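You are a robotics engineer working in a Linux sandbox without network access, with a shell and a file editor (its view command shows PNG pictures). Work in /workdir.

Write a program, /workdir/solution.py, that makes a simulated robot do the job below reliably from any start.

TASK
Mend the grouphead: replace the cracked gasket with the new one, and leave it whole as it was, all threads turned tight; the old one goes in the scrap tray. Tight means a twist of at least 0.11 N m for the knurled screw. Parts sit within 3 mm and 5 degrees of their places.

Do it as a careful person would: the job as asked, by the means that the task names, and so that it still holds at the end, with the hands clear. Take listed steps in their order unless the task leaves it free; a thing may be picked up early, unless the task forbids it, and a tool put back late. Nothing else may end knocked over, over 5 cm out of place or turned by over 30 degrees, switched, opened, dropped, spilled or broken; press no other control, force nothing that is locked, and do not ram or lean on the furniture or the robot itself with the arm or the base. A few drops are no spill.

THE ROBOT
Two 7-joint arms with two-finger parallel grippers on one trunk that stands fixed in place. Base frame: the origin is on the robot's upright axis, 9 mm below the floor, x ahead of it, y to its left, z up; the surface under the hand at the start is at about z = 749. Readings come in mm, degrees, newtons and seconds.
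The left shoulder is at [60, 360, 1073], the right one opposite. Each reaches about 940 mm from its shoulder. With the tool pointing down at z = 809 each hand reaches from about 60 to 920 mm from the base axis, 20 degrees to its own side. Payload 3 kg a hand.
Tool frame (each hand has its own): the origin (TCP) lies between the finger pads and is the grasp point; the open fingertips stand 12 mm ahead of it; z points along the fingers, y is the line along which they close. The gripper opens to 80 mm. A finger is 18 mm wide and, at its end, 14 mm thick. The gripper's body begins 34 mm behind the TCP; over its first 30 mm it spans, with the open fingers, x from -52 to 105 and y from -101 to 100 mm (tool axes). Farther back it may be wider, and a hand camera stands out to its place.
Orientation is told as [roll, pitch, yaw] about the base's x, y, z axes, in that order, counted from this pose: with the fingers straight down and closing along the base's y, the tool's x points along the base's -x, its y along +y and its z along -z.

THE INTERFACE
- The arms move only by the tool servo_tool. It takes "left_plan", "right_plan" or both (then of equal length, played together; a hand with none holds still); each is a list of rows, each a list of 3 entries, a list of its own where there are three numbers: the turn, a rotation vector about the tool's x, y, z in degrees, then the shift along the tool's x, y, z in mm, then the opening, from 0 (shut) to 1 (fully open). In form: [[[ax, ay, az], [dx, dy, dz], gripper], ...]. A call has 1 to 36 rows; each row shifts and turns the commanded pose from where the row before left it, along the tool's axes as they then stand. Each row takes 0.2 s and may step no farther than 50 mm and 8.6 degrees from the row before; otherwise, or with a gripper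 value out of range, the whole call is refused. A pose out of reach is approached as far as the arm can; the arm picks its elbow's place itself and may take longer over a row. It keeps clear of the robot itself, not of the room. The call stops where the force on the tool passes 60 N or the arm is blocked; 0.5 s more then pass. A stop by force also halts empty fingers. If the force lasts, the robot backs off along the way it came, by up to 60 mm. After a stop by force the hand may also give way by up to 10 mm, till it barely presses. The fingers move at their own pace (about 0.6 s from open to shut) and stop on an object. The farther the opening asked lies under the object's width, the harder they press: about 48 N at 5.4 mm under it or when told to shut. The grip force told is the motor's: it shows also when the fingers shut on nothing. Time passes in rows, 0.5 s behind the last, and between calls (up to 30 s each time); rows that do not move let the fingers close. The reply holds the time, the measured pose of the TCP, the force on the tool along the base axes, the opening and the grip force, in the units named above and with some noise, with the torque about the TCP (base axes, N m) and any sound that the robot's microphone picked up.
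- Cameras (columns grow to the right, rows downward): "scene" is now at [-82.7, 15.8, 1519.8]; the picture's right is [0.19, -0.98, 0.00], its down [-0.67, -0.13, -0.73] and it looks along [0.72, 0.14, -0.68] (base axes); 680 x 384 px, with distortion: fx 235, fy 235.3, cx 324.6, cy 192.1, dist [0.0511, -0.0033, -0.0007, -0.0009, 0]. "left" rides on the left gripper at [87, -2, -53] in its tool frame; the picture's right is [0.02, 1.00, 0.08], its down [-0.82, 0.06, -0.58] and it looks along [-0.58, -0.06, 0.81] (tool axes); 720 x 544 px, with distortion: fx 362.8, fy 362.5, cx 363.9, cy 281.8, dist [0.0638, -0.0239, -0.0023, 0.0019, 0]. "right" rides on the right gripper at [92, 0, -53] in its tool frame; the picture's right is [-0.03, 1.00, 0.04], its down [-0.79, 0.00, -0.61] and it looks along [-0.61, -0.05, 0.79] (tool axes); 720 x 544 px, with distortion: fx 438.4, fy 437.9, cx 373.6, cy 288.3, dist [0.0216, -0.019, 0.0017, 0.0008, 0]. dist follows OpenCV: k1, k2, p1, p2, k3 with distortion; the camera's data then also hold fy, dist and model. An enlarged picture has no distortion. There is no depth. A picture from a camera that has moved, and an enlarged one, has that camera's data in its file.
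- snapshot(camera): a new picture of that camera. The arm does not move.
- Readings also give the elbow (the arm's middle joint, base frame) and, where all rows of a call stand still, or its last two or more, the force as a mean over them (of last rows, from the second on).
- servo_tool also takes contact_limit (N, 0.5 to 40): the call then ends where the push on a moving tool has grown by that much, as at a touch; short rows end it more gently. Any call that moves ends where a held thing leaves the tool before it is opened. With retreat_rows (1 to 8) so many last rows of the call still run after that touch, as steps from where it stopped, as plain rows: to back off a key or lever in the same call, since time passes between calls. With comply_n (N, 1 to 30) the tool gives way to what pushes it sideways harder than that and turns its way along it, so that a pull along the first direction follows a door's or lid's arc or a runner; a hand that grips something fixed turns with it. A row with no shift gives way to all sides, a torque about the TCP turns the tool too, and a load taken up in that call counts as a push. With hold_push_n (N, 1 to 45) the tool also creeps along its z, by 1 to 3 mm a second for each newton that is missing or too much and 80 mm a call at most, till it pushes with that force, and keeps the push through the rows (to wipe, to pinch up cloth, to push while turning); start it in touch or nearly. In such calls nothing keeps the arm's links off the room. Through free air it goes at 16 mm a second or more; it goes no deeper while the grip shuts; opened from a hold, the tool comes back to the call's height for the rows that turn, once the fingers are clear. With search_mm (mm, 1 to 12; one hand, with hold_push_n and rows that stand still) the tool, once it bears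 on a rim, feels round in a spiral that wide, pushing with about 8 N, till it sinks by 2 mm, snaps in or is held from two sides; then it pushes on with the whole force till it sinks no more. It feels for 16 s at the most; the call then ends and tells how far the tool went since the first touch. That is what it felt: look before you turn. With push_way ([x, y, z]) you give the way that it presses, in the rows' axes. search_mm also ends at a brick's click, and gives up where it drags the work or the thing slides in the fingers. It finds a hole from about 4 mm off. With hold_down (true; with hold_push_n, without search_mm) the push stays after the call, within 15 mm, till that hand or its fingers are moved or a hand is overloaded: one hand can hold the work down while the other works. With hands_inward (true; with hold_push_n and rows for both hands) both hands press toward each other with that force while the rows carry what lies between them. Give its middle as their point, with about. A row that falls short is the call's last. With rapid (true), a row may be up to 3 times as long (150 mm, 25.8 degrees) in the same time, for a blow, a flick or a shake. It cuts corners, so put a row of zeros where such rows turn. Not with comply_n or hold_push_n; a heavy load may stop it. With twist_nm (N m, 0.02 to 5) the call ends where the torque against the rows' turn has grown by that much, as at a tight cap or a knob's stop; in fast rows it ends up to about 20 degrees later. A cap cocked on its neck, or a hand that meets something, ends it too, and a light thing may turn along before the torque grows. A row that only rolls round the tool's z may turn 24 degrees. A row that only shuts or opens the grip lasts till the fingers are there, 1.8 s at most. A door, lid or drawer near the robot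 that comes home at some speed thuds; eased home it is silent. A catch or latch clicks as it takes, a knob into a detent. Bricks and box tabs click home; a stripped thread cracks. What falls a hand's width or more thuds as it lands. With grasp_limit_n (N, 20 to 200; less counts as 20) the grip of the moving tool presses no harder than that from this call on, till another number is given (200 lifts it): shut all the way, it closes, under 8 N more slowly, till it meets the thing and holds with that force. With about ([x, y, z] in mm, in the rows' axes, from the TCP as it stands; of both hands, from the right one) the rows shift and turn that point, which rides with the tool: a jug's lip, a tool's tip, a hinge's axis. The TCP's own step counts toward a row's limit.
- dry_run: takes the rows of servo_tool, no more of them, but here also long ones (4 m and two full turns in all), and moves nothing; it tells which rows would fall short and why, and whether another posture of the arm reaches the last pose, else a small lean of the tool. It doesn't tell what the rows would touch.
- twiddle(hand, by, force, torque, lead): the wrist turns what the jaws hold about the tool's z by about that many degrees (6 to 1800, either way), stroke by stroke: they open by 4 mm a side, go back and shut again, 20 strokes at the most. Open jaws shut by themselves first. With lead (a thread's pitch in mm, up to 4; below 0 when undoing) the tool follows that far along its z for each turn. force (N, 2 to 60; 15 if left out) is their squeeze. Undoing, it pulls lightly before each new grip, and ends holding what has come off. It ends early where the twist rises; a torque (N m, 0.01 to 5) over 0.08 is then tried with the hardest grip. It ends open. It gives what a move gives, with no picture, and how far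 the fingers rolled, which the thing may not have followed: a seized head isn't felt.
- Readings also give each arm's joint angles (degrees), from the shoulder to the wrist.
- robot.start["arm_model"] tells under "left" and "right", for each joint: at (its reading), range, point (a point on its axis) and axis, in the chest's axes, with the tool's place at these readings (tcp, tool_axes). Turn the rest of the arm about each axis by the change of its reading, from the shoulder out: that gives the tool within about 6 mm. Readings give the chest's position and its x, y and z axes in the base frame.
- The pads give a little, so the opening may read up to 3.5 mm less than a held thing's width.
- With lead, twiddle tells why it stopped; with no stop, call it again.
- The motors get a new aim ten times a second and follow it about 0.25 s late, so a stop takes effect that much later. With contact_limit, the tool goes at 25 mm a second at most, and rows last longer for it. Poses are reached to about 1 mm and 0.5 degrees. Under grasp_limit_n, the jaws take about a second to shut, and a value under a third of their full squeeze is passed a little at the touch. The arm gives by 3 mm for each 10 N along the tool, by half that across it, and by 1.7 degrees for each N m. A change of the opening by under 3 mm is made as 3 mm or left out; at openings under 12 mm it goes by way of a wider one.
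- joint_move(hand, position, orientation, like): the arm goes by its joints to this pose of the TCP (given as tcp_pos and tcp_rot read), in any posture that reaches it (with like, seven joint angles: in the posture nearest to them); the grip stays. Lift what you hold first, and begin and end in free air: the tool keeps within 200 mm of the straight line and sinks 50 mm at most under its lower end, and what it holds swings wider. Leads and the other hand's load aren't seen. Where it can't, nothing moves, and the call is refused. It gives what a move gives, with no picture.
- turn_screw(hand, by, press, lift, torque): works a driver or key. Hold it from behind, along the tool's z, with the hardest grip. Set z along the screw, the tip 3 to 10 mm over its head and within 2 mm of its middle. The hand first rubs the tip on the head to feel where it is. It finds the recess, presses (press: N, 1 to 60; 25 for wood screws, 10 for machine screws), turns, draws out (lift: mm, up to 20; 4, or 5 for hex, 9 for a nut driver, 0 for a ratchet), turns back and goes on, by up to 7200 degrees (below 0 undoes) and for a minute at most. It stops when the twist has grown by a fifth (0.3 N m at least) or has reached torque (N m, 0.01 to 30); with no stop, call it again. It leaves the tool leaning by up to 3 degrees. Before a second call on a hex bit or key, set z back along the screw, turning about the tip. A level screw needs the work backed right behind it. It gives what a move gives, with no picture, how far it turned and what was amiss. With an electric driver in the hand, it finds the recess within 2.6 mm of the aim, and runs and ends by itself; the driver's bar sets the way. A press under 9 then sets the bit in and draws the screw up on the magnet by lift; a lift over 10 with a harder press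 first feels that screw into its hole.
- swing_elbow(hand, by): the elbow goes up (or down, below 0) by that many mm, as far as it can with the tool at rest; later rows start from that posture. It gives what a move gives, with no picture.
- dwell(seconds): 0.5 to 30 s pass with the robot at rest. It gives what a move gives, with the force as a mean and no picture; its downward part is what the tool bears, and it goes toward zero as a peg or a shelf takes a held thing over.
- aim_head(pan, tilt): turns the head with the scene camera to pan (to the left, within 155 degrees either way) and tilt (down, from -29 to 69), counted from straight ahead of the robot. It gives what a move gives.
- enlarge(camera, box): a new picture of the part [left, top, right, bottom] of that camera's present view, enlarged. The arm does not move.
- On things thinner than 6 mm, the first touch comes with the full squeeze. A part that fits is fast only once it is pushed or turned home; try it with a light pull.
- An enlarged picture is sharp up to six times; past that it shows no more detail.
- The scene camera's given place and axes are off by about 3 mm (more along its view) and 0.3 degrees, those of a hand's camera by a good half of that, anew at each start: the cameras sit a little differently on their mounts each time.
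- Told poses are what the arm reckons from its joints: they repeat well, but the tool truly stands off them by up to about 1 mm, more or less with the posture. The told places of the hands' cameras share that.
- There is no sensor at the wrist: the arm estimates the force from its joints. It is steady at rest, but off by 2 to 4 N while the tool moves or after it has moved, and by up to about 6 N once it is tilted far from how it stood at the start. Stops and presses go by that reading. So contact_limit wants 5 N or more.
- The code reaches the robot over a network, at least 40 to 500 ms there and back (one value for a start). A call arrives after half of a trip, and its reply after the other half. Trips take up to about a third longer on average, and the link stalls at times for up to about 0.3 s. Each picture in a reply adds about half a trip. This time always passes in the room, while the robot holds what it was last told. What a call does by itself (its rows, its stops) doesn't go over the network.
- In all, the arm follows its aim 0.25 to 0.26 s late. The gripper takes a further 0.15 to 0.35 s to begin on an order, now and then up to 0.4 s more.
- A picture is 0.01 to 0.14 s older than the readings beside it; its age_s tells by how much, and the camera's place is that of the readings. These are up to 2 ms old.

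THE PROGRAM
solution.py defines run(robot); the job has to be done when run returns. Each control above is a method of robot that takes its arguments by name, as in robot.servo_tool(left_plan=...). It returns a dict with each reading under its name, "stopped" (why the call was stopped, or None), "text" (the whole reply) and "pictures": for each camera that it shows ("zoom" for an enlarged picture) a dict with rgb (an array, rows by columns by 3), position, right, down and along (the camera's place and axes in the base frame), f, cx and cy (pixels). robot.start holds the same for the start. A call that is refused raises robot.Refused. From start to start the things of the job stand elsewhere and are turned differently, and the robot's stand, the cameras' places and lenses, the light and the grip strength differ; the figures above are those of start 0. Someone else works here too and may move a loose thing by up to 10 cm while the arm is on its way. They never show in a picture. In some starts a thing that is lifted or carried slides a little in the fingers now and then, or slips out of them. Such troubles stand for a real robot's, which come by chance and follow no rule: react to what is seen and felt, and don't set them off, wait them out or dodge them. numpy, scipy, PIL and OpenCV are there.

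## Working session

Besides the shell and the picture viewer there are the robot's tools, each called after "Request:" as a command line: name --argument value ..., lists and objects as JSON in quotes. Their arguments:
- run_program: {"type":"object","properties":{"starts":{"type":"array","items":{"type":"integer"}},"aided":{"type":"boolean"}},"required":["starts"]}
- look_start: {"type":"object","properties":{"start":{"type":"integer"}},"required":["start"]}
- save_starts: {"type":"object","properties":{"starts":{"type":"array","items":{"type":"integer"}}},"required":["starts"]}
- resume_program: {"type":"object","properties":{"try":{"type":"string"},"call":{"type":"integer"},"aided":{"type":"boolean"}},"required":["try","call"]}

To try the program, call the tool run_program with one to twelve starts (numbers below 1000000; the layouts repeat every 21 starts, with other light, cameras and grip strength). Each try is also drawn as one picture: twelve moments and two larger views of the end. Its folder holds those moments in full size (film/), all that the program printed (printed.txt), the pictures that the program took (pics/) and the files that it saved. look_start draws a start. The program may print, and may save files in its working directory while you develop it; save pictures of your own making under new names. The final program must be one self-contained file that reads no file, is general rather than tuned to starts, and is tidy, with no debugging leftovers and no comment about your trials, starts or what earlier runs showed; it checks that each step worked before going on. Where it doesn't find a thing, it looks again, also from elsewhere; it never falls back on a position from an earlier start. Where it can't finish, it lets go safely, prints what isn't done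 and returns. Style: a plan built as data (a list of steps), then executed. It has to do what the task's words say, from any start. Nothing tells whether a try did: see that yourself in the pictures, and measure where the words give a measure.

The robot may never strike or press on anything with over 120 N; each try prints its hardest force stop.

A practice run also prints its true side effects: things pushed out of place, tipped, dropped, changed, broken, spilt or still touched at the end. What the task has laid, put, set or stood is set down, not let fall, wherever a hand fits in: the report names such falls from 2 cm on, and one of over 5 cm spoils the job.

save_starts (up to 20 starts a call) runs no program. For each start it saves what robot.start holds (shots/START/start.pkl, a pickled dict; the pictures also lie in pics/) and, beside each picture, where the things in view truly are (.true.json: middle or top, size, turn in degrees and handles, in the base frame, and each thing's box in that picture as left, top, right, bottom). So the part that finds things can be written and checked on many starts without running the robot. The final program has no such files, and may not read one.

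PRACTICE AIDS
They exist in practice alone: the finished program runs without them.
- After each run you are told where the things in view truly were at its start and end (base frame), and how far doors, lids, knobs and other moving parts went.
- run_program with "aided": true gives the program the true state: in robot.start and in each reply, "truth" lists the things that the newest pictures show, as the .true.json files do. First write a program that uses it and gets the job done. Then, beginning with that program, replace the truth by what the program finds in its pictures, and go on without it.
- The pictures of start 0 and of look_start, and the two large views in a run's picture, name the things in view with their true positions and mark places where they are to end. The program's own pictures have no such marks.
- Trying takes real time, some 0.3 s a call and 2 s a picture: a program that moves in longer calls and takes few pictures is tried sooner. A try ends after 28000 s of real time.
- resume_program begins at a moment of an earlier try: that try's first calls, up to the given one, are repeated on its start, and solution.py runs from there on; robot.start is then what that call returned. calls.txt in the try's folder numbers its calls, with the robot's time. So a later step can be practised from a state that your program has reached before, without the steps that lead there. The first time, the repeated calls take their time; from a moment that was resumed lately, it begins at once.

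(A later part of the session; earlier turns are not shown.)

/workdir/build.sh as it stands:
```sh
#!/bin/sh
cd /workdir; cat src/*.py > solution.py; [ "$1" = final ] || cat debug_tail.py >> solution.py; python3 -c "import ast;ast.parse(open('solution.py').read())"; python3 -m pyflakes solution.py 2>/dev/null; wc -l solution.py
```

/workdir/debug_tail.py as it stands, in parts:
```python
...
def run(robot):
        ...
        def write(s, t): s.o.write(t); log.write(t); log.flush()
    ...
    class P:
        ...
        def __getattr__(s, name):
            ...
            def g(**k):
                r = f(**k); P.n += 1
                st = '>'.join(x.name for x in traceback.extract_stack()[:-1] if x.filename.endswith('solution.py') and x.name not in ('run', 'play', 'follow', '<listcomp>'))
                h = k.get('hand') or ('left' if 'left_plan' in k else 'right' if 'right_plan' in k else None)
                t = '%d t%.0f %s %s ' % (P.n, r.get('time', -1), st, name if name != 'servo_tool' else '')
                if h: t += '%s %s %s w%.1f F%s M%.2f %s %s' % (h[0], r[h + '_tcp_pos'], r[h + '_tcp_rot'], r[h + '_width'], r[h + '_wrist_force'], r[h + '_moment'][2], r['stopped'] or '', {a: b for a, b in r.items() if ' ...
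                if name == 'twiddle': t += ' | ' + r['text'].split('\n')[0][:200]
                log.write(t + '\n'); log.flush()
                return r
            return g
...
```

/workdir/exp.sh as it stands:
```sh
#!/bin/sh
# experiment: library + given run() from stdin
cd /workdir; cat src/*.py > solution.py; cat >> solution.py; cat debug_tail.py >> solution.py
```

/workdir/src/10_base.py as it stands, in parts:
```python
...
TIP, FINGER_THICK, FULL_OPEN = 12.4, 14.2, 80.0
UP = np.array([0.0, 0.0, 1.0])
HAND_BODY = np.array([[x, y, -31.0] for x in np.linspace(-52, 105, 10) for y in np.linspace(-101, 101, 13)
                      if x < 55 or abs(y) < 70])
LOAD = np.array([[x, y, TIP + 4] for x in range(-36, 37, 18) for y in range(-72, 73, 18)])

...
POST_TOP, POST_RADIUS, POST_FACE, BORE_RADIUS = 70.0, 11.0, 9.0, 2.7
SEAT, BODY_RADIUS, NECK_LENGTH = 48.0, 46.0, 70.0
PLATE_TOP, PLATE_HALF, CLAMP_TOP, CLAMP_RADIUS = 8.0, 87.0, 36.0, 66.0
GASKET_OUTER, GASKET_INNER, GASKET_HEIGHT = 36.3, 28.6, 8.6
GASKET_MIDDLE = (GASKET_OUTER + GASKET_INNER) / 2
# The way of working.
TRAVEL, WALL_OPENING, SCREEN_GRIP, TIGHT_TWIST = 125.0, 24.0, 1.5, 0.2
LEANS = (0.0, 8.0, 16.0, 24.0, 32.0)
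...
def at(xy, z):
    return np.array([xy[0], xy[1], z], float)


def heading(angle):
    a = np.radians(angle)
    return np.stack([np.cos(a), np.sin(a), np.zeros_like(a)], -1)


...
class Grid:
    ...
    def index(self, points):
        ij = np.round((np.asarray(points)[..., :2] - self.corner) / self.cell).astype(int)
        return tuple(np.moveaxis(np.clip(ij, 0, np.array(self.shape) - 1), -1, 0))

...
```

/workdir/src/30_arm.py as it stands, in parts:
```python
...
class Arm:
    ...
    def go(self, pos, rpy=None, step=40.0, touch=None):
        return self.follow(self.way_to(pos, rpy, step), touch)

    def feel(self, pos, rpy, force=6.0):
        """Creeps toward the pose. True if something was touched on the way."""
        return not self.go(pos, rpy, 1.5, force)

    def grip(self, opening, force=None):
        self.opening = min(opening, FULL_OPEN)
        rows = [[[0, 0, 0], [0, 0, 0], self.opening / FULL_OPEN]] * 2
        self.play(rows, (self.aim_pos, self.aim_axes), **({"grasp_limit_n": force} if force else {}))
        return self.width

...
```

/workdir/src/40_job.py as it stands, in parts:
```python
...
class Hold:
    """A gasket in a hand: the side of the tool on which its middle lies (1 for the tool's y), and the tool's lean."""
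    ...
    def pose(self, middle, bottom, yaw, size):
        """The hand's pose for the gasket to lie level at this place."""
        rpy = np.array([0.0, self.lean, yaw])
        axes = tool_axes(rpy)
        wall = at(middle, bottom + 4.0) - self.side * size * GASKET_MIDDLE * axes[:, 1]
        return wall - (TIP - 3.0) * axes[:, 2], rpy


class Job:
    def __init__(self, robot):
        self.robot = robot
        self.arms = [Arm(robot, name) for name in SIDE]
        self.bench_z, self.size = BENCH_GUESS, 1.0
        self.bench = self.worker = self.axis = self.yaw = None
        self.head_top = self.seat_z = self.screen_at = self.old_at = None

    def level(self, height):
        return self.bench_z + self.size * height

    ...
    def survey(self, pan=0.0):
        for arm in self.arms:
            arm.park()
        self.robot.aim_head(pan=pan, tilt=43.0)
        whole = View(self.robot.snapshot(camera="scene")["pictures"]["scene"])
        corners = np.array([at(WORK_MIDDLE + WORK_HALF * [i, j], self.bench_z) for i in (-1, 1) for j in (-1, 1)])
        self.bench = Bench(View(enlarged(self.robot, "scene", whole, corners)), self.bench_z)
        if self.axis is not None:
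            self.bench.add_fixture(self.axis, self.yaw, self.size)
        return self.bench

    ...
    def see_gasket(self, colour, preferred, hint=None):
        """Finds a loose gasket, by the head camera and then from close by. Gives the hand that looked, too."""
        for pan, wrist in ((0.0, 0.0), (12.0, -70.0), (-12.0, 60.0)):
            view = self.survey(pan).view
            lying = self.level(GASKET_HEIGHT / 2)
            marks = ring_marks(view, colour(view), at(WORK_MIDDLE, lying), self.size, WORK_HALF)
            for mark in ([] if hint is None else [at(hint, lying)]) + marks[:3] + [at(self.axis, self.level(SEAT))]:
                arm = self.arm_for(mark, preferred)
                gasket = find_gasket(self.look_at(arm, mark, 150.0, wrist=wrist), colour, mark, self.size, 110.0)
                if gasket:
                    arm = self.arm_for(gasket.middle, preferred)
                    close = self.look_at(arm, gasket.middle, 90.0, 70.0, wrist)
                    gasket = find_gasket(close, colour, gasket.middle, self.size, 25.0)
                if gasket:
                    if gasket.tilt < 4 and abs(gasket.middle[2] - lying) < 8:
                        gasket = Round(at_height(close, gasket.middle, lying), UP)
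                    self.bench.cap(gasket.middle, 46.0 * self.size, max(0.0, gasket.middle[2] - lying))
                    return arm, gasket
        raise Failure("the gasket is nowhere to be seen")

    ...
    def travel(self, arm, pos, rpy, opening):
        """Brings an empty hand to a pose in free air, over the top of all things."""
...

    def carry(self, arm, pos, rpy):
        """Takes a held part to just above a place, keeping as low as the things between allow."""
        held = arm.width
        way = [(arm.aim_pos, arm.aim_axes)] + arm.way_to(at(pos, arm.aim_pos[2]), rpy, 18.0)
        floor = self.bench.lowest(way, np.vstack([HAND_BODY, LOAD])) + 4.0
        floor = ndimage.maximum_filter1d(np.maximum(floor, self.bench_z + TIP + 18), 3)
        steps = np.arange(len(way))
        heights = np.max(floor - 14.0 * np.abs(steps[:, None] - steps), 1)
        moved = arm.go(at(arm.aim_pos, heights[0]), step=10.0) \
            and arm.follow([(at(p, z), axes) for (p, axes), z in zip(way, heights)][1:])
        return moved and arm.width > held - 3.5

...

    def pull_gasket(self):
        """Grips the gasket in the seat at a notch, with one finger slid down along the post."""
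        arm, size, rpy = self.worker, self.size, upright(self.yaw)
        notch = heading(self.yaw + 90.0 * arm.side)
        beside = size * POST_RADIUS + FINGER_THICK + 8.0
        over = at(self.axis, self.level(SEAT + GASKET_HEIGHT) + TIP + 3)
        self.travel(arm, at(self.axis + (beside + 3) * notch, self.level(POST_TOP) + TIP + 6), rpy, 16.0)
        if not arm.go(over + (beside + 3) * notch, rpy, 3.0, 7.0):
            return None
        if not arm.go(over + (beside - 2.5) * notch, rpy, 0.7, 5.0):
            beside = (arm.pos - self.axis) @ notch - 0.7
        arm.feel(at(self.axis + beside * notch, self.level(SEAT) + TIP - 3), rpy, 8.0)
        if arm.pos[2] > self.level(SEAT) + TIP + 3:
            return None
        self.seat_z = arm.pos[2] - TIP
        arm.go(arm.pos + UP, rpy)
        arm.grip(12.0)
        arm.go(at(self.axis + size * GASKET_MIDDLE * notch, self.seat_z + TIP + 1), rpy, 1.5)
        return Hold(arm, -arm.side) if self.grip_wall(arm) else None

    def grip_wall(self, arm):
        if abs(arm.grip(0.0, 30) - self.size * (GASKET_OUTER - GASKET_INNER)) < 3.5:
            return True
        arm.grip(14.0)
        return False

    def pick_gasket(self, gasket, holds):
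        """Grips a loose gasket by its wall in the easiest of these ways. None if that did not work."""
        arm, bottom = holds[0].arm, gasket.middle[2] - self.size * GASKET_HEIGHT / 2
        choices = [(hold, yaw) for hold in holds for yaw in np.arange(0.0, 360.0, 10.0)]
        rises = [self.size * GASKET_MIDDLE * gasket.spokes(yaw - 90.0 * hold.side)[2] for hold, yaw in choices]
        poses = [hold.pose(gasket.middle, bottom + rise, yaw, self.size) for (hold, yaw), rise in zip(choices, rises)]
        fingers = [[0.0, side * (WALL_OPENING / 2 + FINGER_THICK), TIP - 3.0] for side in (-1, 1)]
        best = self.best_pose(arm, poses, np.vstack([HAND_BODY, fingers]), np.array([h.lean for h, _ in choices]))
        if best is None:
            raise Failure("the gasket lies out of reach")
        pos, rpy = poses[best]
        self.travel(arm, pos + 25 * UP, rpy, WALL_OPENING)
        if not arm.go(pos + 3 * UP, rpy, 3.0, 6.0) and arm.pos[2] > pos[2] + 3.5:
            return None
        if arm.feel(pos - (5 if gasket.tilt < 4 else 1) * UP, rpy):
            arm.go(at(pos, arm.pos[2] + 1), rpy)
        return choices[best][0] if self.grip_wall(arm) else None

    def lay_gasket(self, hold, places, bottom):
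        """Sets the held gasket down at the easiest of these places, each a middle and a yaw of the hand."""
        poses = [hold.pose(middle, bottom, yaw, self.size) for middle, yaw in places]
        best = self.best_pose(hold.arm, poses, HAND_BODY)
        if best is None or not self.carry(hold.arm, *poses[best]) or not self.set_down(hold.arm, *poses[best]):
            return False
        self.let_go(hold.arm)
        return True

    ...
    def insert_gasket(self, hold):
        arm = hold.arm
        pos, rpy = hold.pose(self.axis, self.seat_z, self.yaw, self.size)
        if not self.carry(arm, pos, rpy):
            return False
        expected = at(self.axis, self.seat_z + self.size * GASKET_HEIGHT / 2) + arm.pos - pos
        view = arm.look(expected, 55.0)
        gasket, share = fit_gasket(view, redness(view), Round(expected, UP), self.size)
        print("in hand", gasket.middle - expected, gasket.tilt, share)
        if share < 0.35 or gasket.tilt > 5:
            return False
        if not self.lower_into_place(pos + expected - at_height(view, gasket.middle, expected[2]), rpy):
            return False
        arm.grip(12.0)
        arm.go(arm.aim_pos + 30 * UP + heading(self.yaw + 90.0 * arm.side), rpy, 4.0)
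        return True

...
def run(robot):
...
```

View /tmp/m.png

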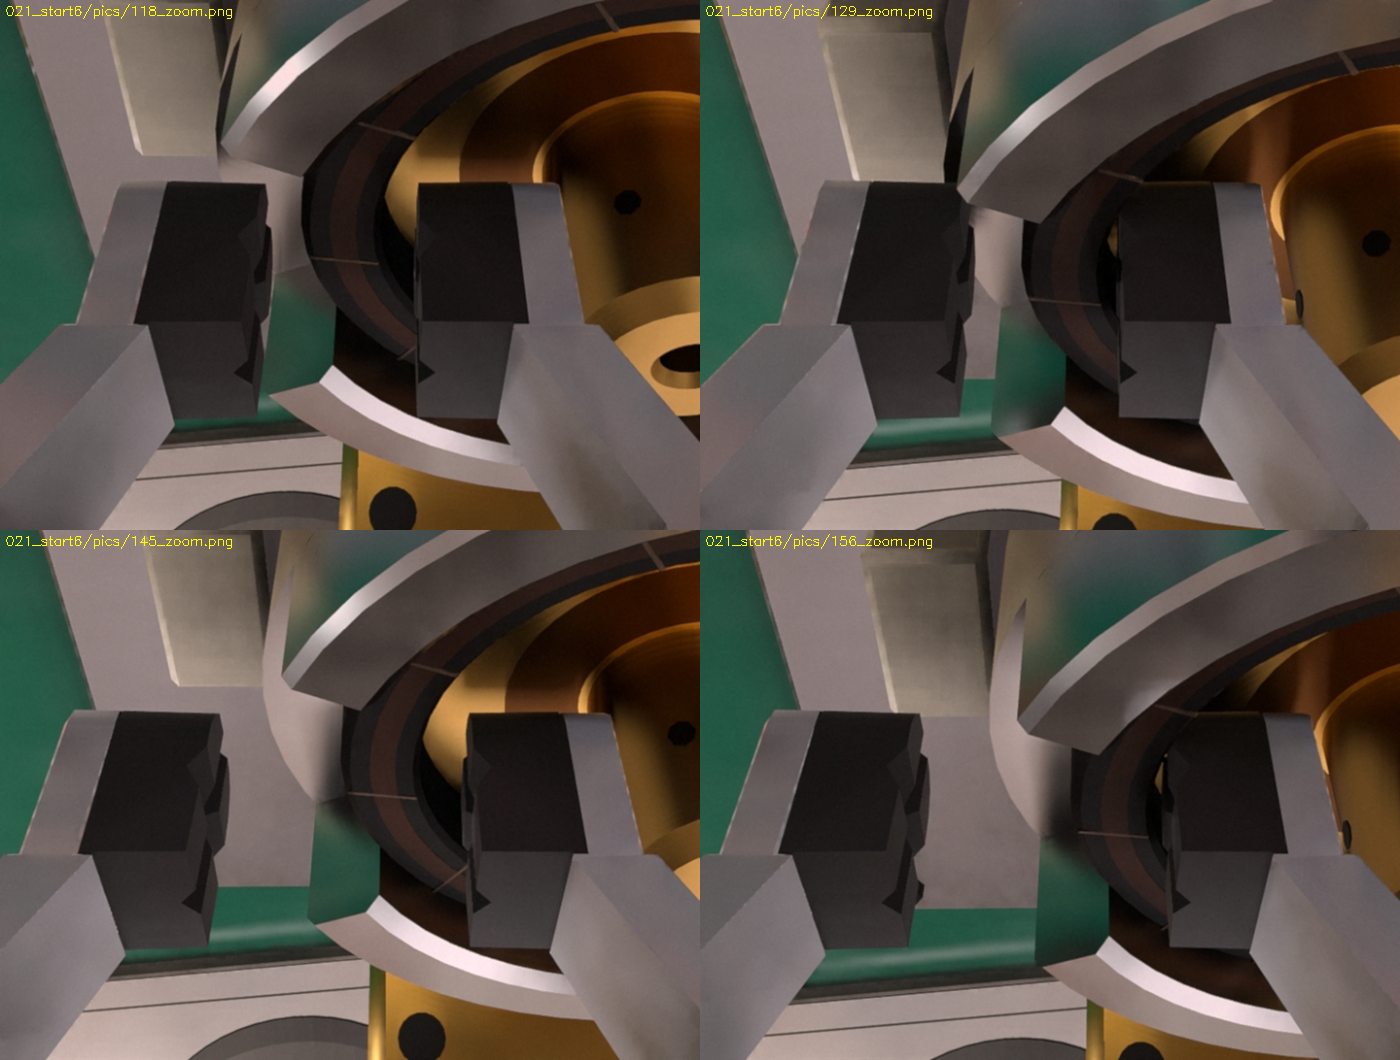

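```bash
cd /workdir
python3 - <<'E'
s=open('src/40_job.py').read()
a=s.index("    def pull_gasket"); b=s.index("    def grip_wall")
s=s[:a]+'''    def pull_gasket(self):
        """Grips the gasket in the seat at a notch, with one finger in the narrow gap between it and the post."""
        arm, hold = self.worker, Hold(self.worker, -self.worker.side)
        pos, rpy = hold.pose(self.axis, self.level(SEAT), self.yaw, self.size)
        notch = heading(self.yaw + 90.0 * arm.side)
        self.travel(arm, at(pos + notch, self.level(POST_TOP) + TIP + 5), rpy, SEAT_OPENING)
        for outward in (0.8, -0.2, 1.8, -1.2):
            arm.go(at(pos + outward * notch, arm.pos[2] + 2), rpy, 2.0)
            arm.feel(pos + outward * notch, rpy, 8.0)
            if arm.pos[2] < pos[2] + 3:
                return hold if self.grip_wall(arm) else None
        return None

'''+s[b:]
s=s.replace("        arm.grip(14.0)\n","        arm.grip(SEAT_OPENING)\n")
s=s.replace("wall = at(middle, bottom + 4.0)","wall = at(middle, bottom + WALL_GAP + 3.0)")
s=s.replace("self.head_top = self.seat_z = self.screen_at","self.head_top = self.screen_at").replace("self.seat_z + self.size * GASKET_HEIGHT / 2","self.level(SEAT + GASKET_HEIGHT / 2)").replace("self.seat_z","self.level(SEAT)")
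s=s.replace('''        if not arm.go(pos + 3 * UP, rpy, 3.0, 6.0) and arm.pos[2] > pos[2] + 3.5:
            return None
        if arm.feel(pos - (5 if gasket.tilt < 4 else 1) * UP, rpy):
            arm.go(at(pos, arm.pos[2] + 1), rpy)
''','''        if arm.feel(pos - (7 if gasket.tilt < 4 else 2) * UP, rpy):
            if arm.pos[2] > pos[2] + 3:
                return None
            arm.go(at(pos, arm.pos[2] + WALL_GAP - hold_lean(choices[best][0])), rpy)
'''.replace("hold_lean(choices[best][0])","0.05 * rpy[1]")).replace("pos + 25 * UP, rpy, WALL_OPENING","pos + 16 * UP, rpy, WALL_OPENING")
s=s.replace('''        arm.grip(12.0)
        arm.go(arm.aim_pos + 30 * UP + heading(self.yaw + 90.0 * arm.side), rpy, 4.0)
''','''        arm.opening = SEAT_OPENING
        arm.go(arm.aim_pos + 0.8 * heading(self.yaw + 90.0 * arm.side), rpy, 0.2)
        arm.go(arm.aim_pos + 30 * UP, rpy, 4.0)
''')
s=s.replace('''    def carry(self, arm, pos, rpy):
        """Takes a held part to just above a place, keeping as low as the things between allow."""
        held = arm.width
''','''    def carry(self, arm, pos, rpy, side=0):
        """Takes a held part to just above a place, keeping as low as the things between allow."""
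        held = arm.width
        load = np.vstack([LOAD + [0, side * GASKET_MIDDLE, 0], 0.5 * LOAD * [1, 1, 2]])
''').replace("np.vstack([HAND_BODY, LOAD])","np.vstack([HAND_BODY, load])")
s=s.replace("self.carry(hold.arm, *poses[best])","self.carry(hold.arm, *poses[best], hold.side)").replace('''self.size)
        if not self.carry(arm, pos, rpy):''','''self.size)
        if not self.carry(arm, pos, rpy, hold.side):''')
open('src/40_job.py','w').write(s)
s=open('src/10_base.py').read()
s=s.replace("LOAD = np.array([[x, y, TIP + 4] for x in range(-36, 37, 18) for y in range(-72, 73, 18)])","LOAD = np.array([[x, y, TIP + 4] for x in range(-39, 40, 13) for y in range(-39, 40, 13) if np.hypot(x, y) < 42])")
s=s.replace("TRAVEL, WALL_OPENING, SCREEN_GRIP, TIGHT_TWIST = 125.0, 24.0, 1.5, 0.2","TRAVEL, SCREEN_GRIP, TIGHT_TWIST = 125.0, 1.5, 0.2\nWALL_OPENING, SEAT_OPENING, WALL_GAP = 24.0, 12.0, 2.3").replace("SEAT, BODY_RADIUS, NECK_LENGTH = 48.0","SEAT, BODY_RADIUS, NECK_LENGTH = 48.2")
open('src/10_base.py','w').write(s)
s=open('debug_tail.py').read()
s=s.replace("r['stopped'] or ''","(r['stopped'] or '').replace('the force on the tool changed by as much as was asked','TOUCH').split('; the commanded')[0]").replace("                if name == 'twiddle': t += ' | ' + r['text'].split('\\n')[0][:200]\n","                t += ' '.join(l[:160] for l in r.get('text', '').split('\\n') if not l.startswith(('time', 'left_', 'right_', 'chest', 'head', 'stopped', 'pic')) and name not in ('snapshot', 'enlarge'))\n")
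open('debug_tail.py','w').write(s)
E
./build.sh
```

```text
1084 solution.py
```

Request:
run_program --starts '[1,14,6]'

```text
start 1: the program ran to its end; ended at 779 s after 249 calls; force stops 0; side effects: none; picture: runs/022_start1/film.png
truly, at the start (base frame, mm): new gasket middle [782.0, -208.0, 741.0], turned 16.0 degrees; group screen middle [810.0, 169.0, 797.0], turned -83.0 degrees; knurled screw middle [810.0, 169.0, 804.0], turned -83.0 degrees; cracked gasket middle [810.0, 169.0, 786.0], turned -83.0 degrees; scrap tray top [744.0, 414.0, 741.0], turned -94.0 degrees; screw holder middle [735.0, -51.0, 744.0], turned -68.0 degrees; returned grouphead middle [834.0, 172.0, 773.0], turned -83.0 degrees; scrap tray middle [744.0, 414.0, 751.0], turned -94.0 degrees
truly, at the end (base frame, mm): new gasket middle [809.0, 169.0, 786.0], turned 39.0 degrees; group screen middle [809.0, 168.0, 797.0], turned -83.0 degrees; knurled screw middle [809.0, 168.0, 804.0], turned -29.0 degrees; cracked gasket middle [745.0, 411.0, 745.0], turned -48.0 degrees; scrap tray top [744.0, 414.0, 741.0], turned -94.0 degrees
measured [809.53 167.98 735.76] 0.9450174980744688 6.5 [-0.54  1.    0.6   0.15  0.07  0.04] 803.7997438597857 9.947176808226207
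Done: find and measure the grouphead.
rise 2.0
rise 4.100000000000023
Done: undo the knurled screw.
Done: lift off the screen with the screw.
dark share 0.3170731707317073
Done: take out the cracked gasket.
in tray Round(middle=array([745.71, 410.51, 742.43]), normal=array([-0.03,  0.  ,  1.  ])) 60.10968035354794
Done: put the cracked gasket in the scrap tray.
in hand [0.84 1.1  1.5 ] 0.38439427053548136 0.8055555555555556
red share 1.0
Done: fit the new gasket.
screen Round(middle=array([647.77, 271.51, 750.54]), normal=array([0., 0., 1.])) [648.   272.   750.12]
in hand (array([-0.42, -0.28,  0.74]), 0.2797931616411278)
screen placed (array([-0.03, -0.81,  0.61]), 0.11764270416945172)
Done: put back the screen with the screw.
rise 6.399999999999977
rise 3.5
rise 0.6000000000000227
rise 0.39999999999997726
Done: turn the screw tight.
Done: clear the hands.

start 14: the program ran to its end; ended at 367 s after 129 calls; force stops 0; side effects: none; picture: runs/022_start14/film.png
truly, at the start (base frame, mm): new gasket middle [884.0, -110.0, 736.0], turned -153.0 degrees; group screen middle [754.0, 40.0, 793.0], turned -88.0 degrees; knurled screw middle [754.0, 40.0, 801.0], turned -88.0 degrees; cracked gasket middle [754.0, 40.0, 782.0], turned -88.0 degrees; scrap tray top [720.0, 264.0, 736.0], turned -95.0 degrees; screw holder middle [705.0, -101.0, 740.0], turned -144.0 degrees; returned grouphead middle [779.0, 41.0, 769.0], turned -88.0 degrees; scrap tray middle [720.0, 264.0, 747.0], turned -95.0 degrees
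truly, at the end (base frame, mm): new gasket middle [884.0, -110.0, 736.0], turned -153.0 degrees; group screen middle [597.0, 143.0, 739.0], turned -88.0 degrees; cracked gasket middle [723.0, 260.0, 740.0], turned -50.0 degrees; scrap tray top [720.0, 264.0, 736.0], turned -95.0 degrees
measured [754.27  40.05 732.28] 0.9405415454761319 2.5 [-0.92 -1.31 -0.55 -0.05  0.06  0.04] 800.0005681659816 10.099959836659327
Done: find and measure the grouphead.
rise 2.1000000000000227
rise 4.600000000000023
Done: undo the knurled screw.
Done: lift off the screen with the screw.
dark share 0.3902439024390244
Done: take out the cracked gasket.
in tray Round(middle=array([723.5 , 259.97, 738.71]), normal=array([-0.03,  0.  ,  1.  ])) 57.68607205710738
Done: put the cracked gasket in the scrap tray.
Stopped: row 1 steps farther than a row can; nothing moved. Not done: fit the new gasket; put back the screen with the screw; turn the screw tight; clear the hands.

start 6: the program ran to its end; ended at 718 s after 263 calls; force stops 0; side effects: none; picture: runs/022_start6/film.png
truly, at the start (base frame, mm): new gasket middle [813.0, -184.0, 748.0], turned -122.0 degrees; group screen middle [793.0, -33.0, 812.0], turned -90.0 degrees; knurled screw middle [793.0, -33.0, 820.0], turned -90.0 degrees; cracked gasket middle [793.0, -33.0, 799.0], turned -90.0 degrees; scrap tray top [775.0, 194.0, 748.0], turned -104.0 degrees; screw holder middle [700.0, -205.0, 752.0], turned -137.0 degrees; scrap tray middle [775.0, 194.0, 757.0], turned -104.0 degrees
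truly, at the end (base frame, mm): new gasket middle [793.0, -35.0, 799.0], turned -164.0 degrees; group screen middle [794.0, -33.0, 812.0], turned -86.0 degrees; knurled screw middle [793.0, -34.0, 820.0], turned -50.0 degrees; cracked gasket middle [777.0, 198.0, 752.0], turned -136.0 degrees; scrap tray top [775.0, 194.0, 748.0], turned -104.0 degrees
measured [793.38 -33.31 744.88] 1.0557731531176584 0.0 [ 1.31 -0.18  1.27 -0.07 -0.01 -0.05] 820.9000807946313 9.945241716331571
Done: find and measure the grouphead.
rise 2.7000000000000455
Done: undo the knurled screw.
Done: lift off the screen with the screw.
dark share 0.36585365853658536
Done: take out the cracked gasket.
in tray None None
in tray None None
in tray Round(middle=array([775.34, 198.19, 750.52]), normal=array([-0.01,  0.  ,  1.  ])) 48.36317148770084
Done: put the cracked gasket in the scrap tray.
in hand [ 0.21 -0.08 -0.62] 0.38791576003309114 0.7986111111111112
red share 1.0
Done: fit the new gasket.
screen Round(middle=array([ 639.55, -107.78,  760.58]), normal=array([ 0., -0.,  1.])) [ 640.   -108.    760.93]
in hand (array([ 0.48, -0.18, -0.03]), 0.8308600581124405)
screen placed (array([ 0.41,  0.1 , -0.1 ]), 0.1568887105858977)
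Done: put back the screen with the screw.
rise 5.400000000000091
rise 2.6000000000000227
rise -0.09999999999990905
Done: turn the screw tight.
Done: clear the hands.
```

```bash
cd /workdir && cat > lg.sh <<'E'
#!/bin/sh
# lg.sh RUN from to
awk -v a=$2 -v b=$3 '{ if ($2 ~ /^t-?[0-9]/) n=$1; if (n>=a && n<=b) print }' runs/$1/log.txt | grep -v '>park>' | grep -v 'survey.*\(aim_head\|snapshot\)' | sed 's/^\([0-9]* t[-0-9]*\) [a-z_]*>/\1 /; s/>go  / /; s/, /,/g; s/stopped in row/row/; s/ (\(left\|right\) hand)//' | cut -c1-${4:-200}
E
chmod +x lg.sh; ./lg.sh 022_start14 85 130; ./lg.sh 022_start6 30 50 300
```

```text
85 t291 see_tray>look_at>travel l [716.8,266.6,902.7] [0.1,0.3,-8.1] w80.0 F[0.0,-0.2,-0.9] M-0.04  left joints allow a turn about the tool's z of: [210.0,-150.0]
86 t-1 see_tray>look_at>look snapshot 
87 t293 pull_gasket>travel l [752.6,72.4,849.7] [0.2,0.2,2.5] w80.0 F[-0.1,0.4,0.0] M0.02  left joints allow a turn about the tool's z of: [240.0,-110.0]
88 t299 pull_gasket>travel>grip  l [753.4,72.2,849.5] [0.1,0.2,2.5] w12.1 F[0.4,-0.2,-0.9] M0.05  left joints allow a turn about the tool's z of: [240.0,-110.0]
89 t300 pull_gasket>travel l [752.8,71.8,816.2] [0.1,0.2,2.5] w12.1 F[0.4,-0.8,0.4] M0.01  left joints allow a turn about the tool's z of: [240.0,-110.0]
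90 t301 pull_gasket l [753.0,71.5,818.5] [0.1,-0.3,2.5] w12.1 F[0.2,-0.1,-0.2] M-0.09  left joints allow a turn about the tool's z of: [240.0,-110.0]
91 t305 pull_gasket>feel l [752.7,71.4,793.2] [0.0,-0.3,2.5] w12.1 F[0.5,0.1,0.8] M0.02  left joints allow a turn about the tool's z of: [240.0,-110.0]
92 t306 pull_gasket>grip_wall>grip  l [752.6,71.4,793.1] [0.0,-0.3,2.5] w7.8 F[0.3,0.1,-0.5] M-0.01  left joints allow a turn about the tool's z of: [240.0,-110.0]
93 t308 lay_in_tray>lay_gasket>carry l [752.7,71.6,818.8] [0.0,-0.3,2.5] w7.8 F[-0.8,0.6,-1.2] M0.07  left joints allow a turn about the tool's z of: [240.0,-110.0]
94 t311 lay_in_tray>lay_gasket>carry  l [703.5,283.5,783.1] [0.1,-0.1,40.0] w7.8 F[-0.9,0.1,1.0] M-0.11  left joints allow a turn about the tool's z of: [280.0,-100.0]
95 t313 lay_in_tray>lay_gasket>set_down l [703.3,283.4,756.2] [0.2,-0.1,40.0] w7.8 F[-0.4,-0.3,0.2] M0.02  left joints allow a turn about the tool's z of: [280.0,-110.0]
96 t315 lay_in_tray>lay_gasket>set_down>feel l [703.9,283.3,752.1] [-0.2,-0.1,40.4] w7.8 F[0.0,0.1,-0.9] M-0.01 row 7: TOUCH left joints allow a turn about the tool's z of: [280.0,-100.0]
97 t316 lay_in_tray>lay_gasket>let_go>grip  l [703.9,283.3,752.1] [-0.2,-0.1,40.4] w15.8 F[-0.2,0.1,-0.6] M-0.01  left joints allow a turn about the tool's z of: [280.0,-100.0]
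98 t318 lay_in_tray>lay_gasket>let_go l [703.2,283.2,776.6] [-0.2,0.0,40.3] w15.8 F[0.0,0.3,-0.6] M0.02  left joints allow a turn about the tool's z of: [290.0,-100.0]
99 t319 in_seat>look_at>travel>rise l [702.4,284.2,849.5] [-0.2,0.0,40.4] w15.8 F[-0.8,0.2,-0.2] M0.06  left joints allow a turn about the tool's z of: [290.0,-100.0]
100 t321 in_seat>look_at>travel l [754.1,40.2,896.1] [0.0,0.4,-24.7] w15.8 F[0.3,0.2,0.9] M0.01  left joints allow a turn about the tool's z of: [220.0,-140.0]
101 t323 in_seat>look_at>travel>grip  l [753.9,40.4,895.8] [-0.1,0.4,-24.6] w80.0 F[0.2,-0.1,0.1] M0.02  left joints allow a turn about the tool's z of: [220.0,-140.0]
102 t-1 in_seat>look_at>look>enlarged enlarge 
dark share 0.3902439024390244
Done: take out the cracked gasket.
107 t-1 see_tray>survey>enlarged enlarge 
108 t333 see_tray>look_at>travel l [717.5,265.5,900.3] [-0.1,0.0,-8.4] w80.0 F[1.0,0.6,-0.3] M0.01  left joints allow a turn about the tool's z of: [240.0,-150.0]
109 t-1 see_tray>look_at>look snapshot 
in tray Round(middle=array([723.5 ,259.97,738.71]),normal=array([-0.03, 0.  , 1.  ])) 57.68607205710738
Done: put the cracked gasket in the scrap tray.
110 t337 see_post>look_at>travel l [753.8,40.7,852.0] [0.2,0.3,-115.0] w80.0 F[-0.4,0.6,0.2] M-0.03  left joints allow a turn about the tool's z of: [130.0,-230.0]
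111 t-1 see_post>look_at>look>enlarged enlarge 
112 t342 see_post>look_at>travel l [753.6,40.6,851.9] [-0.1,0.1,65.5] w80.0 F[-0.8,0.5,-1.0] M-0.04  left joints allow a turn about the tool's z of: [310.0,-50.0]
113 t-1 see_post>look_at>look>enlarged enlarge 
118 t-1 see_gasket>survey>enlarged enlarge 
119 t353 see_gasket>look_at>travel r [819.4,-128.3,887.3] [-0.3,0.0,16.7] w80.0 F[0.0,0.9,-0.6] M-0.08  right joints allow a turn about the tool's z of: [120.0,-220.0]
120 t-1 see_gasket>look_at>look snapshot 
121 t354 see_gasket>look_at>travel r [818.0,-129.6,849.6] [-0.2,-0.1,16.7] w80.0 F[-0.5,1.0,-0.7] M0.06  right joints allow a turn about the tool's z of: [130.0,-220.0]
122 t-1 see_gasket>look_at>look>enlarged enlarge 
123 t356 pick_gasket>travel r [824.2,-131.6,850.2] [0.1,2.7,37.4] w80.0 F[1.1,0.5,-1.7] M0.03  right hand out of reach,approached as far as the arm can: row 4 (row 4: the arm is stretched; short by 5.
124 t358 pick_gasket>travel>grip  r [824.2,-131.9,849.8] [0.1,2.8,37.3] w23.9 F[1.5,0.9,-2.4] M0.04  right joints allow a turn about the tool's z of: [140.0,-190.0]
125 t359 pick_gasket>travel r [823.9,-132.5,848.4] [0.2,3.0,38.9] w23.9 F[-2.0,1.4,-0.8] M0.13  right hand out of reach,approached as far as the arm can: row 1 (row 1: the arm is stretched; short by 5
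126 t360 pick_gasket>feel r [821.6,-133.7,845.2] [0.0,3.5,44.0] w23.9 F[-1.1,0.2,-2.7] M0.01  right hand out of reach,approached as far as the arm can: row 6 (row 6: the arm is stretched; short by 3.0
Stopped: row 1 steps farther than a row can; nothing moved. Not done: fit the new gasket; put back the screen with the screw; turn the screw tight; clear the hands.
30 t45 measure_grouphead>feel_head>travel r [792.9,-33.1,876.5] [-0.3,-0.1,0.0] w79.9 F[0.6,0.9,1.9] M0.05  right joints allow a turn about the tool's z of: [100.0,-240.0]
31 t46 measure_grouphead>feel_head>travel>grip  r [793.1,-33.1,876.8] [-0.3,-0.1,0.1] w2.2 F[1.2,1.1,0.8] M0.05  right joints allow a turn about the tool's z of: [100.0,-240.0]
32 t48 measure_grouphead>feel_head>travel r [793.9,-34.2,857.0] [0.1,0.1,0.1] w2.2 F[0.6,1.4,2.6] M0.09  right joints allow a turn about the tool's z of: [100.0,-240.0]
33 t51 measure_grouphead>feel_head>feel r [793.9,-34.0,843.8] [0.1,0.1,0.1] w2.2 F[0.9,1.0,3.2] M0.26 row 12: TOUCH right joints allow a turn about the tool's z of: [100.0,-240.0]
measured [793.38 -33.31 744.88] 1.0557731531176584 0.0 [ 1.31 -0.18  1.27 -0.07 -0.01 -0.05] 820.9000807946313 9.945241716331571
Done: find and measure the grouphead.
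34 t51 straddle_head>travel>rise r [793.7,-33.9,846.5] [0.1,0.1,0.1] w2.2 F[1.1,2.2,1.0] M0.17  right joints allow a turn about the tool's z of: [100.0,-240.0]
35 t53 straddle_head>travel>grip  r [793.7,-33.9,846.5] [0.1,0.1,0.1] w31.1 F[1.1,2.2,1.0] M0.16  right joints allow a turn about the tool's z of: [100.0,-240.0]
36 t54 straddle_head r [792.9,-32.7,835.2] [0.1,0.1,0.1] w31.1 F[0.6,-0.3,2.9] M0.20  right joints allow a turn about the tool's z of: [100.0,-240.0]
37 t122 twiddle twiddle r [795.0,-32.0,838.1] [0.1,-0.3,-138.8] w28.4 F[1.2,1.1,1.0] M0.06  fingers rolled: -940.0 strokes: 6
38 t123 feel_head>travel>rise r [795.2,-31.7,876.7] [0.1,-0.3,-138.8] w28.4 F[0.4,1.2,0.2] M0.14  right joints allow a turn about the tool's z of: [320.0,-20.0]
39 t129 feel_head>travel r [793.1,-33.1,877.6] [-0.1,0.0,-0.2] w28.4 F[1.5,1.0,1.0] M0.09  right joints allow a turn about the tool's z of: [100.0,-240.0]
40 t131 feel_head>travel>grip  r [793.4,-32.8,877.0] [0.0,0.0,-0.1] w2.9 F[0.9,1.8,1.3] M0.16  right joints allow a turn about the tool's z of: [100.0,-240.0]
41 t132 feel_head>travel r [793.3,-33.6,857.7] [0.0,0.0,-0.1] w2.9 F[0.2,2.2,0.9] M0.05  right joints allow a turn about the tool's z of: [100.0,-240.0]
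42 t134 feel_head>feel r [793.1,-33.5,846.5] [0.0,0.0,-0.1] w2.9 F[1.4,1.5,3.4] M0.12 row 9: TOUCH right joints allow a turn about the tool's z of: [100.0,-240.0]
rise 2.7000000000000455
43 t135 straddle_head>travel>rise r [793.2,-33.5,849.9] [0.0,0.0,-0.1] w2.9 F[1.3,2.8,1.0] M-0.04  right joints allow a turn about the tool's z of: [100.0,-240.0]
44 t136 straddle_head>travel>grip  r [793.1,-33.6,849.4] [0.0,0.0,-0.1] w30.8 F[1.6,2.5,0.9] M0.00  right joints allow a turn about the tool's z of: [100.0,-240.0]
45 t138 straddle_head r [793.0,-33.7,837.9] [0.0,0.0,-0.1] w30.8 F[-0.1,1.2,3.4] M0.20  right joints allow a turn about the tool's z of: [100.0,-240.0]
46 t204 twiddle twiddle r [793.5,-33.8,845.6] [0.1,0.0,-138.8] w17.3 F[0.7,1.9,-0.1] M-0.10 it has come off its thread and is still held fingers rolled: -940.0 strokes: 6
47 t205 feel r [794.1,-33.9,841.1] [0.1,0.0,-138.8] w16.9 F[-0.3,2.0,2.2] M0.00 row 6: TOUCH right joints allow a turn about the tool's z of: [320.0,-20.0]
48 t207 let_go>grip  r [794.2,-33.8,841.1] [0.1,0.0,-138.8] w29.0 F[-0.3,2.0,2.0] M0.01  right joints allow a turn about the tool's z of: [320.0,-20.0]
49 t208 let_go r [794.0,-33.6,865.7] [0.1,0.1,-138.8] w29.0 F[0.9,1.4,-1.8] M-0.09  right joints allow a turn about the tool's z of: [320.0,-20.0]
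Done: undo the knurled screw.
```

```bash
cd /workdir && ./lg.sh 022_start1 160 250 260 | grep -v look_at
```

```text
160 t472 insert_gasket>lower_into_place>feel l [803.5,198.3,807.7] [0.0,-0.7,7.1] w7.1 F[0.3,-0.1,-0.7] M-0.01 row 4: TOUCH left joints allow a turn about the tool's z of: [230.0,-120.0]
161 t472 insert_gasket>lower_into_place l [803.7,197.8,811.5] [0.3,0.1,6.2] w7.1 F[-0.2,-0.7,0.0] M0.01  left joints allow a turn about the tool's z of: [230.0,-120.0]
162 t474 insert_gasket>lower_into_place l [803.7,199.7,811.0] [0.2,0.1,6.2] w7.1 F[-0.2,0.1,-1.1] M-0.02  left joints allow a turn about the tool's z of: [230.0,-120.0]
163 t475 insert_gasket>lower_into_place>feel l [804.0,199.1,809.2] [0.2,0.2,6.2] w7.1 F[0.4,-0.2,2.1] M0.00 row 5: TOUCH left joints allow a turn about the tool's z of: [230.0,-120.0]
164 t476 insert_gasket>lower_into_place l [802.7,199.4,812.0] [-0.3,-0.3,6.7] w7.1 F[-0.5,0.6,0.3] M0.02  left joints allow a turn about the tool's z of: [230.0,-120.0]
165 t477 insert_gasket>lower_into_place l [801.3,197.2,811.7] [-0.3,-0.3,6.7] w7.1 F[-0.6,0.8,-0.3] M0.19  left joints allow a turn about the tool's z of: [230.0,-120.0]
166 t479 insert_gasket>lower_into_place>feel l [801.5,196.9,809.2] [-0.3,-0.2,6.7] w7.1 F[-0.2,0.5,-0.5] M0.12 row 6: TOUCH left joints allow a turn about the tool's z of: [230.0,-120.0]
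167 t480 insert_gasket>lower_into_place l [801.3,197.2,812.1] [0.3,0.2,6.7] w7.1 F[-0.1,0.4,-0.1] M0.10  left joints allow a turn about the tool's z of: [230.0,-120.0]
168 t481 insert_gasket>lower_into_place l [801.2,199.2,812.3] [0.2,0.2,6.7] w7.1 F[-0.6,-1.1,-0.2] M0.05  left joints allow a turn about the tool's z of: [230.0,-120.0]
169 t483 insert_gasket>lower_into_place>feel l [801.5,199.4,809.4] [0.3,0.2,6.7] w7.1 F[-0.2,0.4,-0.2] M0.09 row 6: TOUCH left joints allow a turn about the tool's z of: [230.0,-120.0]
170 t484 insert_gasket>lower_into_place l [801.3,199.5,812.6] [-0.3,-0.3,6.2] w7.1 F[-0.5,0.1,-0.6] M0.12  left joints allow a turn about the tool's z of: [230.0,-120.0]
171 t485 insert_gasket>lower_into_place l [803.4,197.3,812.2] [-0.3,-0.2,6.2] w7.1 F[-1.3,1.2,-1.1] M0.07  left joints allow a turn about the tool's z of: [230.0,-120.0]
172 t488 insert_gasket>lower_into_place>feel l [804.1,197.6,808.0] [-0.2,-0.1,6.3] w7.1 F[0.7,0.5,0.8] M0.06 row 7: TOUCH left joints allow a turn about the tool's z of: [230.0,-120.0]
173 t488 insert_gasket>lower_into_place l [802.8,196.2,810.9] [0.3,-0.2,6.4] w7.1 F[-0.5,0.2,-0.4] M-0.12  left joints allow a turn about the tool's z of: [230.0,-120.0]
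174 t490 insert_gasket>lower_into_place l [804.6,197.8,811.1] [0.3,-0.2,6.4] w7.1 F[-0.8,-0.4,-0.4] M-0.08  left joints allow a turn about the tool's z of: [230.0,-120.0]
175 t493 insert_gasket>lower_into_place>feel l [805.2,198.2,796.2] [0.0,0.1,6.7] w7.1 F[-0.7,0.0,0.5] M0.05 row 13: TOUCH left joints allow a turn about the tool's z of: [230.0,-120.0]
176 t495 insert_gasket l [805.5,198.6,796.9] [-0.1,0.1,6.7] w12.2 F[-0.5,1.3,3.8] M0.14  left joints allow a turn about the tool's z of: [230.0,-120.0]
177 t498 insert_gasket l [804.7,198.8,825.0] [0.0,0.1,6.2] w12.2 F[-0.6,-0.6,-0.9] M-0.09  left joints allow a turn about the tool's z of: [230.0,-120.0]
red share 1.0
Done: fit the new gasket.
190 t-1 survey>enlarged enlarge 
screen Round(middle=array([647.77,271.51,750.54]),normal=array([0.,0.,1.])) [648.   272.   750.12]
195 t528 pick_screen>travel l [647.8,271.0,852.8] [0.1,-0.2,6.5] w79.9 F[-1.2,-0.6,0.2] M-0.06  left joints allow a turn about the tool's z of: [260.0,-90.0]
196 t529 pick_screen>travel>grip  l [647.6,271.5,853.2] [0.1,-0.2,6.5] w67.0 F[-0.9,-0.2,0.9] M-0.10  left joints allow a turn about the tool's z of: [260.0,-90.0]
197 t531 pick_screen>travel l [648.2,270.8,774.0] [0.1,-0.2,6.5] w67.0 F[-1.3,0.3,0.5] M-0.23  left joints allow a turn about the tool's z of: [260.0,-80.0]
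198 t533 pick_screen l [648.0,270.2,752.2] [0.1,-0.2,6.5] w67.0 F[-1.3,0.6,1.0] M0.05  left joints allow a turn about the tool's z of: [260.0,-80.0]
199 t535 pick_screen>grip  l [648.0,271.4,752.5] [-0.2,0.3,6.5] w51.3 F[-1.7,-1.0,0.2] M-0.03  left joints allow a turn about the tool's z of: [260.0,-80.0]
200 t538 carry l [647.2,270.9,820.4] [-0.2,0.4,6.5] w51.3 F[-1.3,-0.6,0.2] M-0.05  left joints allow a turn about the tool's z of: [260.0,-80.0]
201 t541 carry  l [809.3,168.5,822.4] [-0.2,0.1,6.6] w51.3 F[-1.6,-0.2,-0.7] M-0.03  left joints allow a turn about the tool's z of: [250.0,-70.0]
202 t-1 look>enlarged enlarge 
in hand (array([-0.42,-0.28, 0.74]),0.2797931616411278)
203 t542 lower_into_place l [809.1,168.2,822.6] [-0.2,0.1,6.5] w51.3 F[-1.6,-0.3,-0.5] M-0.05  left joints allow a turn about the tool's z of: [250.0,-70.0]
204 t546 lower_into_place>feel l [809.7,167.4,806.0] [-0.2,0.1,6.6] w51.3 F[-2.3,0.4,5.2] M-0.03  left joints allow a turn about the tool's z of: [250.0,-70.0]
205 t547 let_go>grip  l [809.6,167.3,806.0] [-0.2,0.1,6.5] w65.6 F[-1.3,0.3,-0.3] M-0.02  left joints allow a turn about the tool's z of: [250.0,-70.0]
206 t549 let_go l [809.6,167.5,827.4] [-0.2,0.1,6.6] w65.6 F[-0.2,-0.5,-0.9] M0.07  left joints allow a turn about the tool's z of: [250.0,-70.0]
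screen placed (array([-0.03,-0.81, 0.61]),0.11764270416945172)
Done: put back the screen with the screw.
211 t555 feel_head>travel l [809.2,167.8,853.8] [0.2,0.0,6.8] w79.9 F[-1.1,-0.5,-0.1] M0.10  left joints allow a turn about the tool's z of: [250.0,-70.0]
212 t562 feel_head>travel>grip  l [809.2,167.9,853.9] [0.2,0.1,6.6] w8.2 F[-1.2,-0.5,-0.3] M0.11  left joints allow a turn about the tool's z of: [250.0,-70.0]
213 t563 feel_head>travel l [809.2,167.8,838.2] [0.2,0.1,6.6] w8.2 F[-0.1,-0.8,0.6] M0.08  left joints allow a turn about the tool's z of: [250.0,-70.0]
214 t565 feel_head>feel l [809.4,167.8,832.0] [0.1,-0.1,6.6] w3.7 F[-1.3,-0.8,-0.5] M0.00 row 8: TOUCH left joints allow a turn about the tool's z of: [250.0,-70.0]
rise 6.399999999999977
215 t566 straddle_head>travel>rise l [809.2,167.8,834.5] [0.1,-0.1,6.6] w3.7 F[0.4,-0.6,0.1] M-0.08  left joints allow a turn about the tool's z of: [250.0,-70.0]
216 t568 straddle_head>travel>grip  l [809.3,167.8,834.7] [0.1,-0.1,6.6] w28.6 F[0.5,-0.7,0.2] M-0.07  left joints allow a turn about the tool's z of: [250.0,-70.0]
217 t569 straddle_head l [809.3,168.2,824.5] [0.1,-0.1,6.6] w28.6 F[-0.8,0.3,-0.1] M0.10  left joints allow a turn about the tool's z of: [250.0,-70.0]
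218 t635 twiddle twiddle l [809.5,168.0,821.5] [0.2,-0.6,135.9] w25.8 F[-0.9,-0.6,-0.6] M-0.06  fingers rolled: 1130.0 strokes: 7
219 t637 feel_head>travel>rise l [809.8,168.3,854.3] [0.2,-0.6,135.9] w25.8 F[-0.7,0.3,-0.9] M-0.02  left joints allow a turn about the tool's z of: [20.0,-300.0]
220 t643 feel_head>travel l [809.7,168.0,853.5] [-0.3,0.1,6.8] w25.8 F[-0.1,0.3,0.7] M0.10  left joints allow a turn about the tool's z of: [250.0,-70.0]
221 t645 feel_head>travel>grip  l [809.6,168.2,853.4] [-0.3,0.1,6.6] w3.4 F[-0.9,-0.1,0.5] M0.16  left joints allow a turn about the tool's z of: [250.0,-70.0]
222 t646 feel_head>travel l [809.3,168.2,839.1] [-0.3,0.1,6.6] w3.4 F[-1.0,-0.7,0.6] M0.04  left joints allow a turn about the tool's z of: [250.0,-70.0]
223 t649 feel_head>feel l [809.2,167.5,829.1] [0.2,0.1,6.6] w3.4 F[-0.2,0.5,0.3] M0.12 row 11: TOUCH left joints allow a turn about the tool's z of: [250.0,-70.0]
rise 3.5
224 t650 straddle_head>travel>rise l [809.3,167.7,832.8] [0.2,0.0,6.6] w3.4 F[-0.4,-0.8,-0.2] M0.09  left joints allow a turn about the tool's z of: [250.0,-70.0]
225 t652 straddle_head>travel>grip  l [809.2,167.6,832.6] [0.2,0.1,6.6] w29.2 F[-0.4,-0.7,0.0] M0.09  left joints allow a turn about the tool's z of: [250.0,-70.0]
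226 t654 straddle_head l [809.1,169.3,820.9] [-0.1,-0.2,6.3] w29.2 F[-0.5,0.3,1.4] M-0.03  left joints allow a turn about the tool's z of: [250.0,-70.0]
227 t719 twiddle twiddle l [809.7,167.8,818.8] [0.2,-0.2,136.0] w25.8 F[-0.4,0.1,-0.4] M0.07  fingers rolled: 1130.0 strokes: 7
228 t720 feel_head>travel>rise l [809.8,168.1,853.7] [0.2,-0.2,136.0] w25.8 F[-0.6,0.3,0.0] M-0.11  left joints allow a turn about the tool's z of: [20.0,-300.0]
229 t727 feel_head>travel l [809.6,167.4,853.7] [0.1,0.0,6.9] w25.8 F[0.9,-0.8,0.0] M0.11  left joints allow a turn about the tool's z of: [250.0,-70.0]
230 t729 feel_head>travel>grip  l [809.6,167.4,853.7] [0.1,0.0,6.7] w3.1 F[0.9,-0.9,-0.1] M0.13  left joints allow a turn about the tool's z of: [250.0,-70.0]
231 t730 feel_head>travel l [810.1,166.9,839.2] [0.1,0.0,6.6] w3.1 F[-1.1,-0.7,0.2] M-0.03  left joints allow a turn about the tool's z of: [250.0,-70.0]
232 t733 feel_head>feel l [809.1,167.4,826.2] [0.1,0.1,6.7] w3.1 F[-1.8,0.0,0.5] M0.17 row 12: TOUCH left joints allow a turn about the tool's z of: [250.0,-70.0]
rise 0.6000000000000227
233 t734 straddle_head>travel>rise l [809.3,167.4,828.8] [0.1,0.0,6.7] w3.1 F[-0.3,-0.8,-0.3] M0.02  left joints allow a turn about the tool's z of: [250.0,-70.0]
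234 t736 straddle_head>travel>grip  l [809.3,167.3,828.9] [0.1,0.0,6.7] w28.9 F[-0.4,-0.9,-0.4] M0.01  left joints allow a turn about the tool's z of: [250.0,-70.0]
235 t737 straddle_head l [810.1,168.0,818.9] [-0.2,0.1,6.2] w28.9 F[-0.9,-0.3,-0.1] M0.15  left joints allow a turn about the tool's z of: [250.0,-70.0]
236 t755 twiddle twiddle l [809.2,167.8,818.4] [-0.1,-0.2,-76.1] w25.8 F[-0.6,-0.3,0.5] M0.20 the twist at the wrist rose to the torque asked for fingers rolled: 112.0 strokes: 3
237 t756 feel_head>travel>rise l [809.7,168.2,853.6] [-0.1,-0.2,-76.1] w25.8 F[0.0,-0.9,-0.3] M0.04  left joints allow a turn about the tool's z of: [170.0,-160.0]
238 t759 feel_head>travel l [809.9,167.8,854.0] [-0.1,-0.1,6.6] w25.8 F[0.3,-0.8,-0.4] M0.16  left joints allow a turn about the tool's z of: [250.0,-70.0]
239 t761 feel_head>travel>grip  l [809.5,168.1,854.0] [-0.1,0.0,6.4] w3.1 F[-0.2,-1.1,0.5] M0.12  left joints allow a turn about the tool's z of: [250.0,-70.0]
240 t762 feel_head>travel l [808.4,168.2,839.1] [-0.1,-0.1,6.4] w3.1 F[-0.1,-1.1,0.6] M0.10  left joints allow a turn about the tool's z of: [250.0,-70.0]
241 t765 feel_head>feel l [808.9,168.3,826.0] [-0.1,0.0,6.4] w3.1 F[-0.4,0.0,0.8] M0.10 row 12: TOUCH left joints allow a turn about the tool's z of: [250.0,-70.0]
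242 t766 straddle_head>travel>rise l [808.8,168.2,828.0] [-0.1,0.0,6.4] w3.1 F[-1.0,-0.3,-0.6] M0.12  left joints allow a turn about the tool's z of: [250.0,-70.0]
243 t768 straddle_head>travel>grip  l [808.9,168.1,829.2] [-0.1,0.0,6.4] w28.9 F[0.6,-0.4,-0.2] M0.04  left joints allow a turn about the tool's z of: [250.0,-70.0]
244 t769 straddle_head l [809.2,167.3,818.7] [-0.1,0.0,6.4] w28.9 F[-1.3,0.0,0.1] M0.12  left joints allow a turn about the tool's z of: [250.0,-70.0]
245 t771 bears_twist>grip  l [809.1,167.6,817.5] [0.0,0.0,6.5] w15.3 F[0.6,-1.7,0.6] M0.04  left joints allow a turn about the tool's z of: [250.0,-70.0]
246 t772 bears_twist  l [809.1,167.8,817.5] [0.0,0.0,4.4] w15.3 F[0.5,-1.5,0.1] M-0.05 row 3: the torque grew by the amount asked left joints allow a turn about the tool's z of: [250.0,-70.0]
247 t774 bears_twist>grip  l [809.1,167.8,817.5] [-0.1,-0.1,4.8] w29.2 F[-0.2,-0.6,0.3] M-0.02  left joints allow a turn about the tool's z of: [250.0,-70.0]
rise 0.39999999999997726
Done: turn the screw tight.
Done: clear the hands.
```

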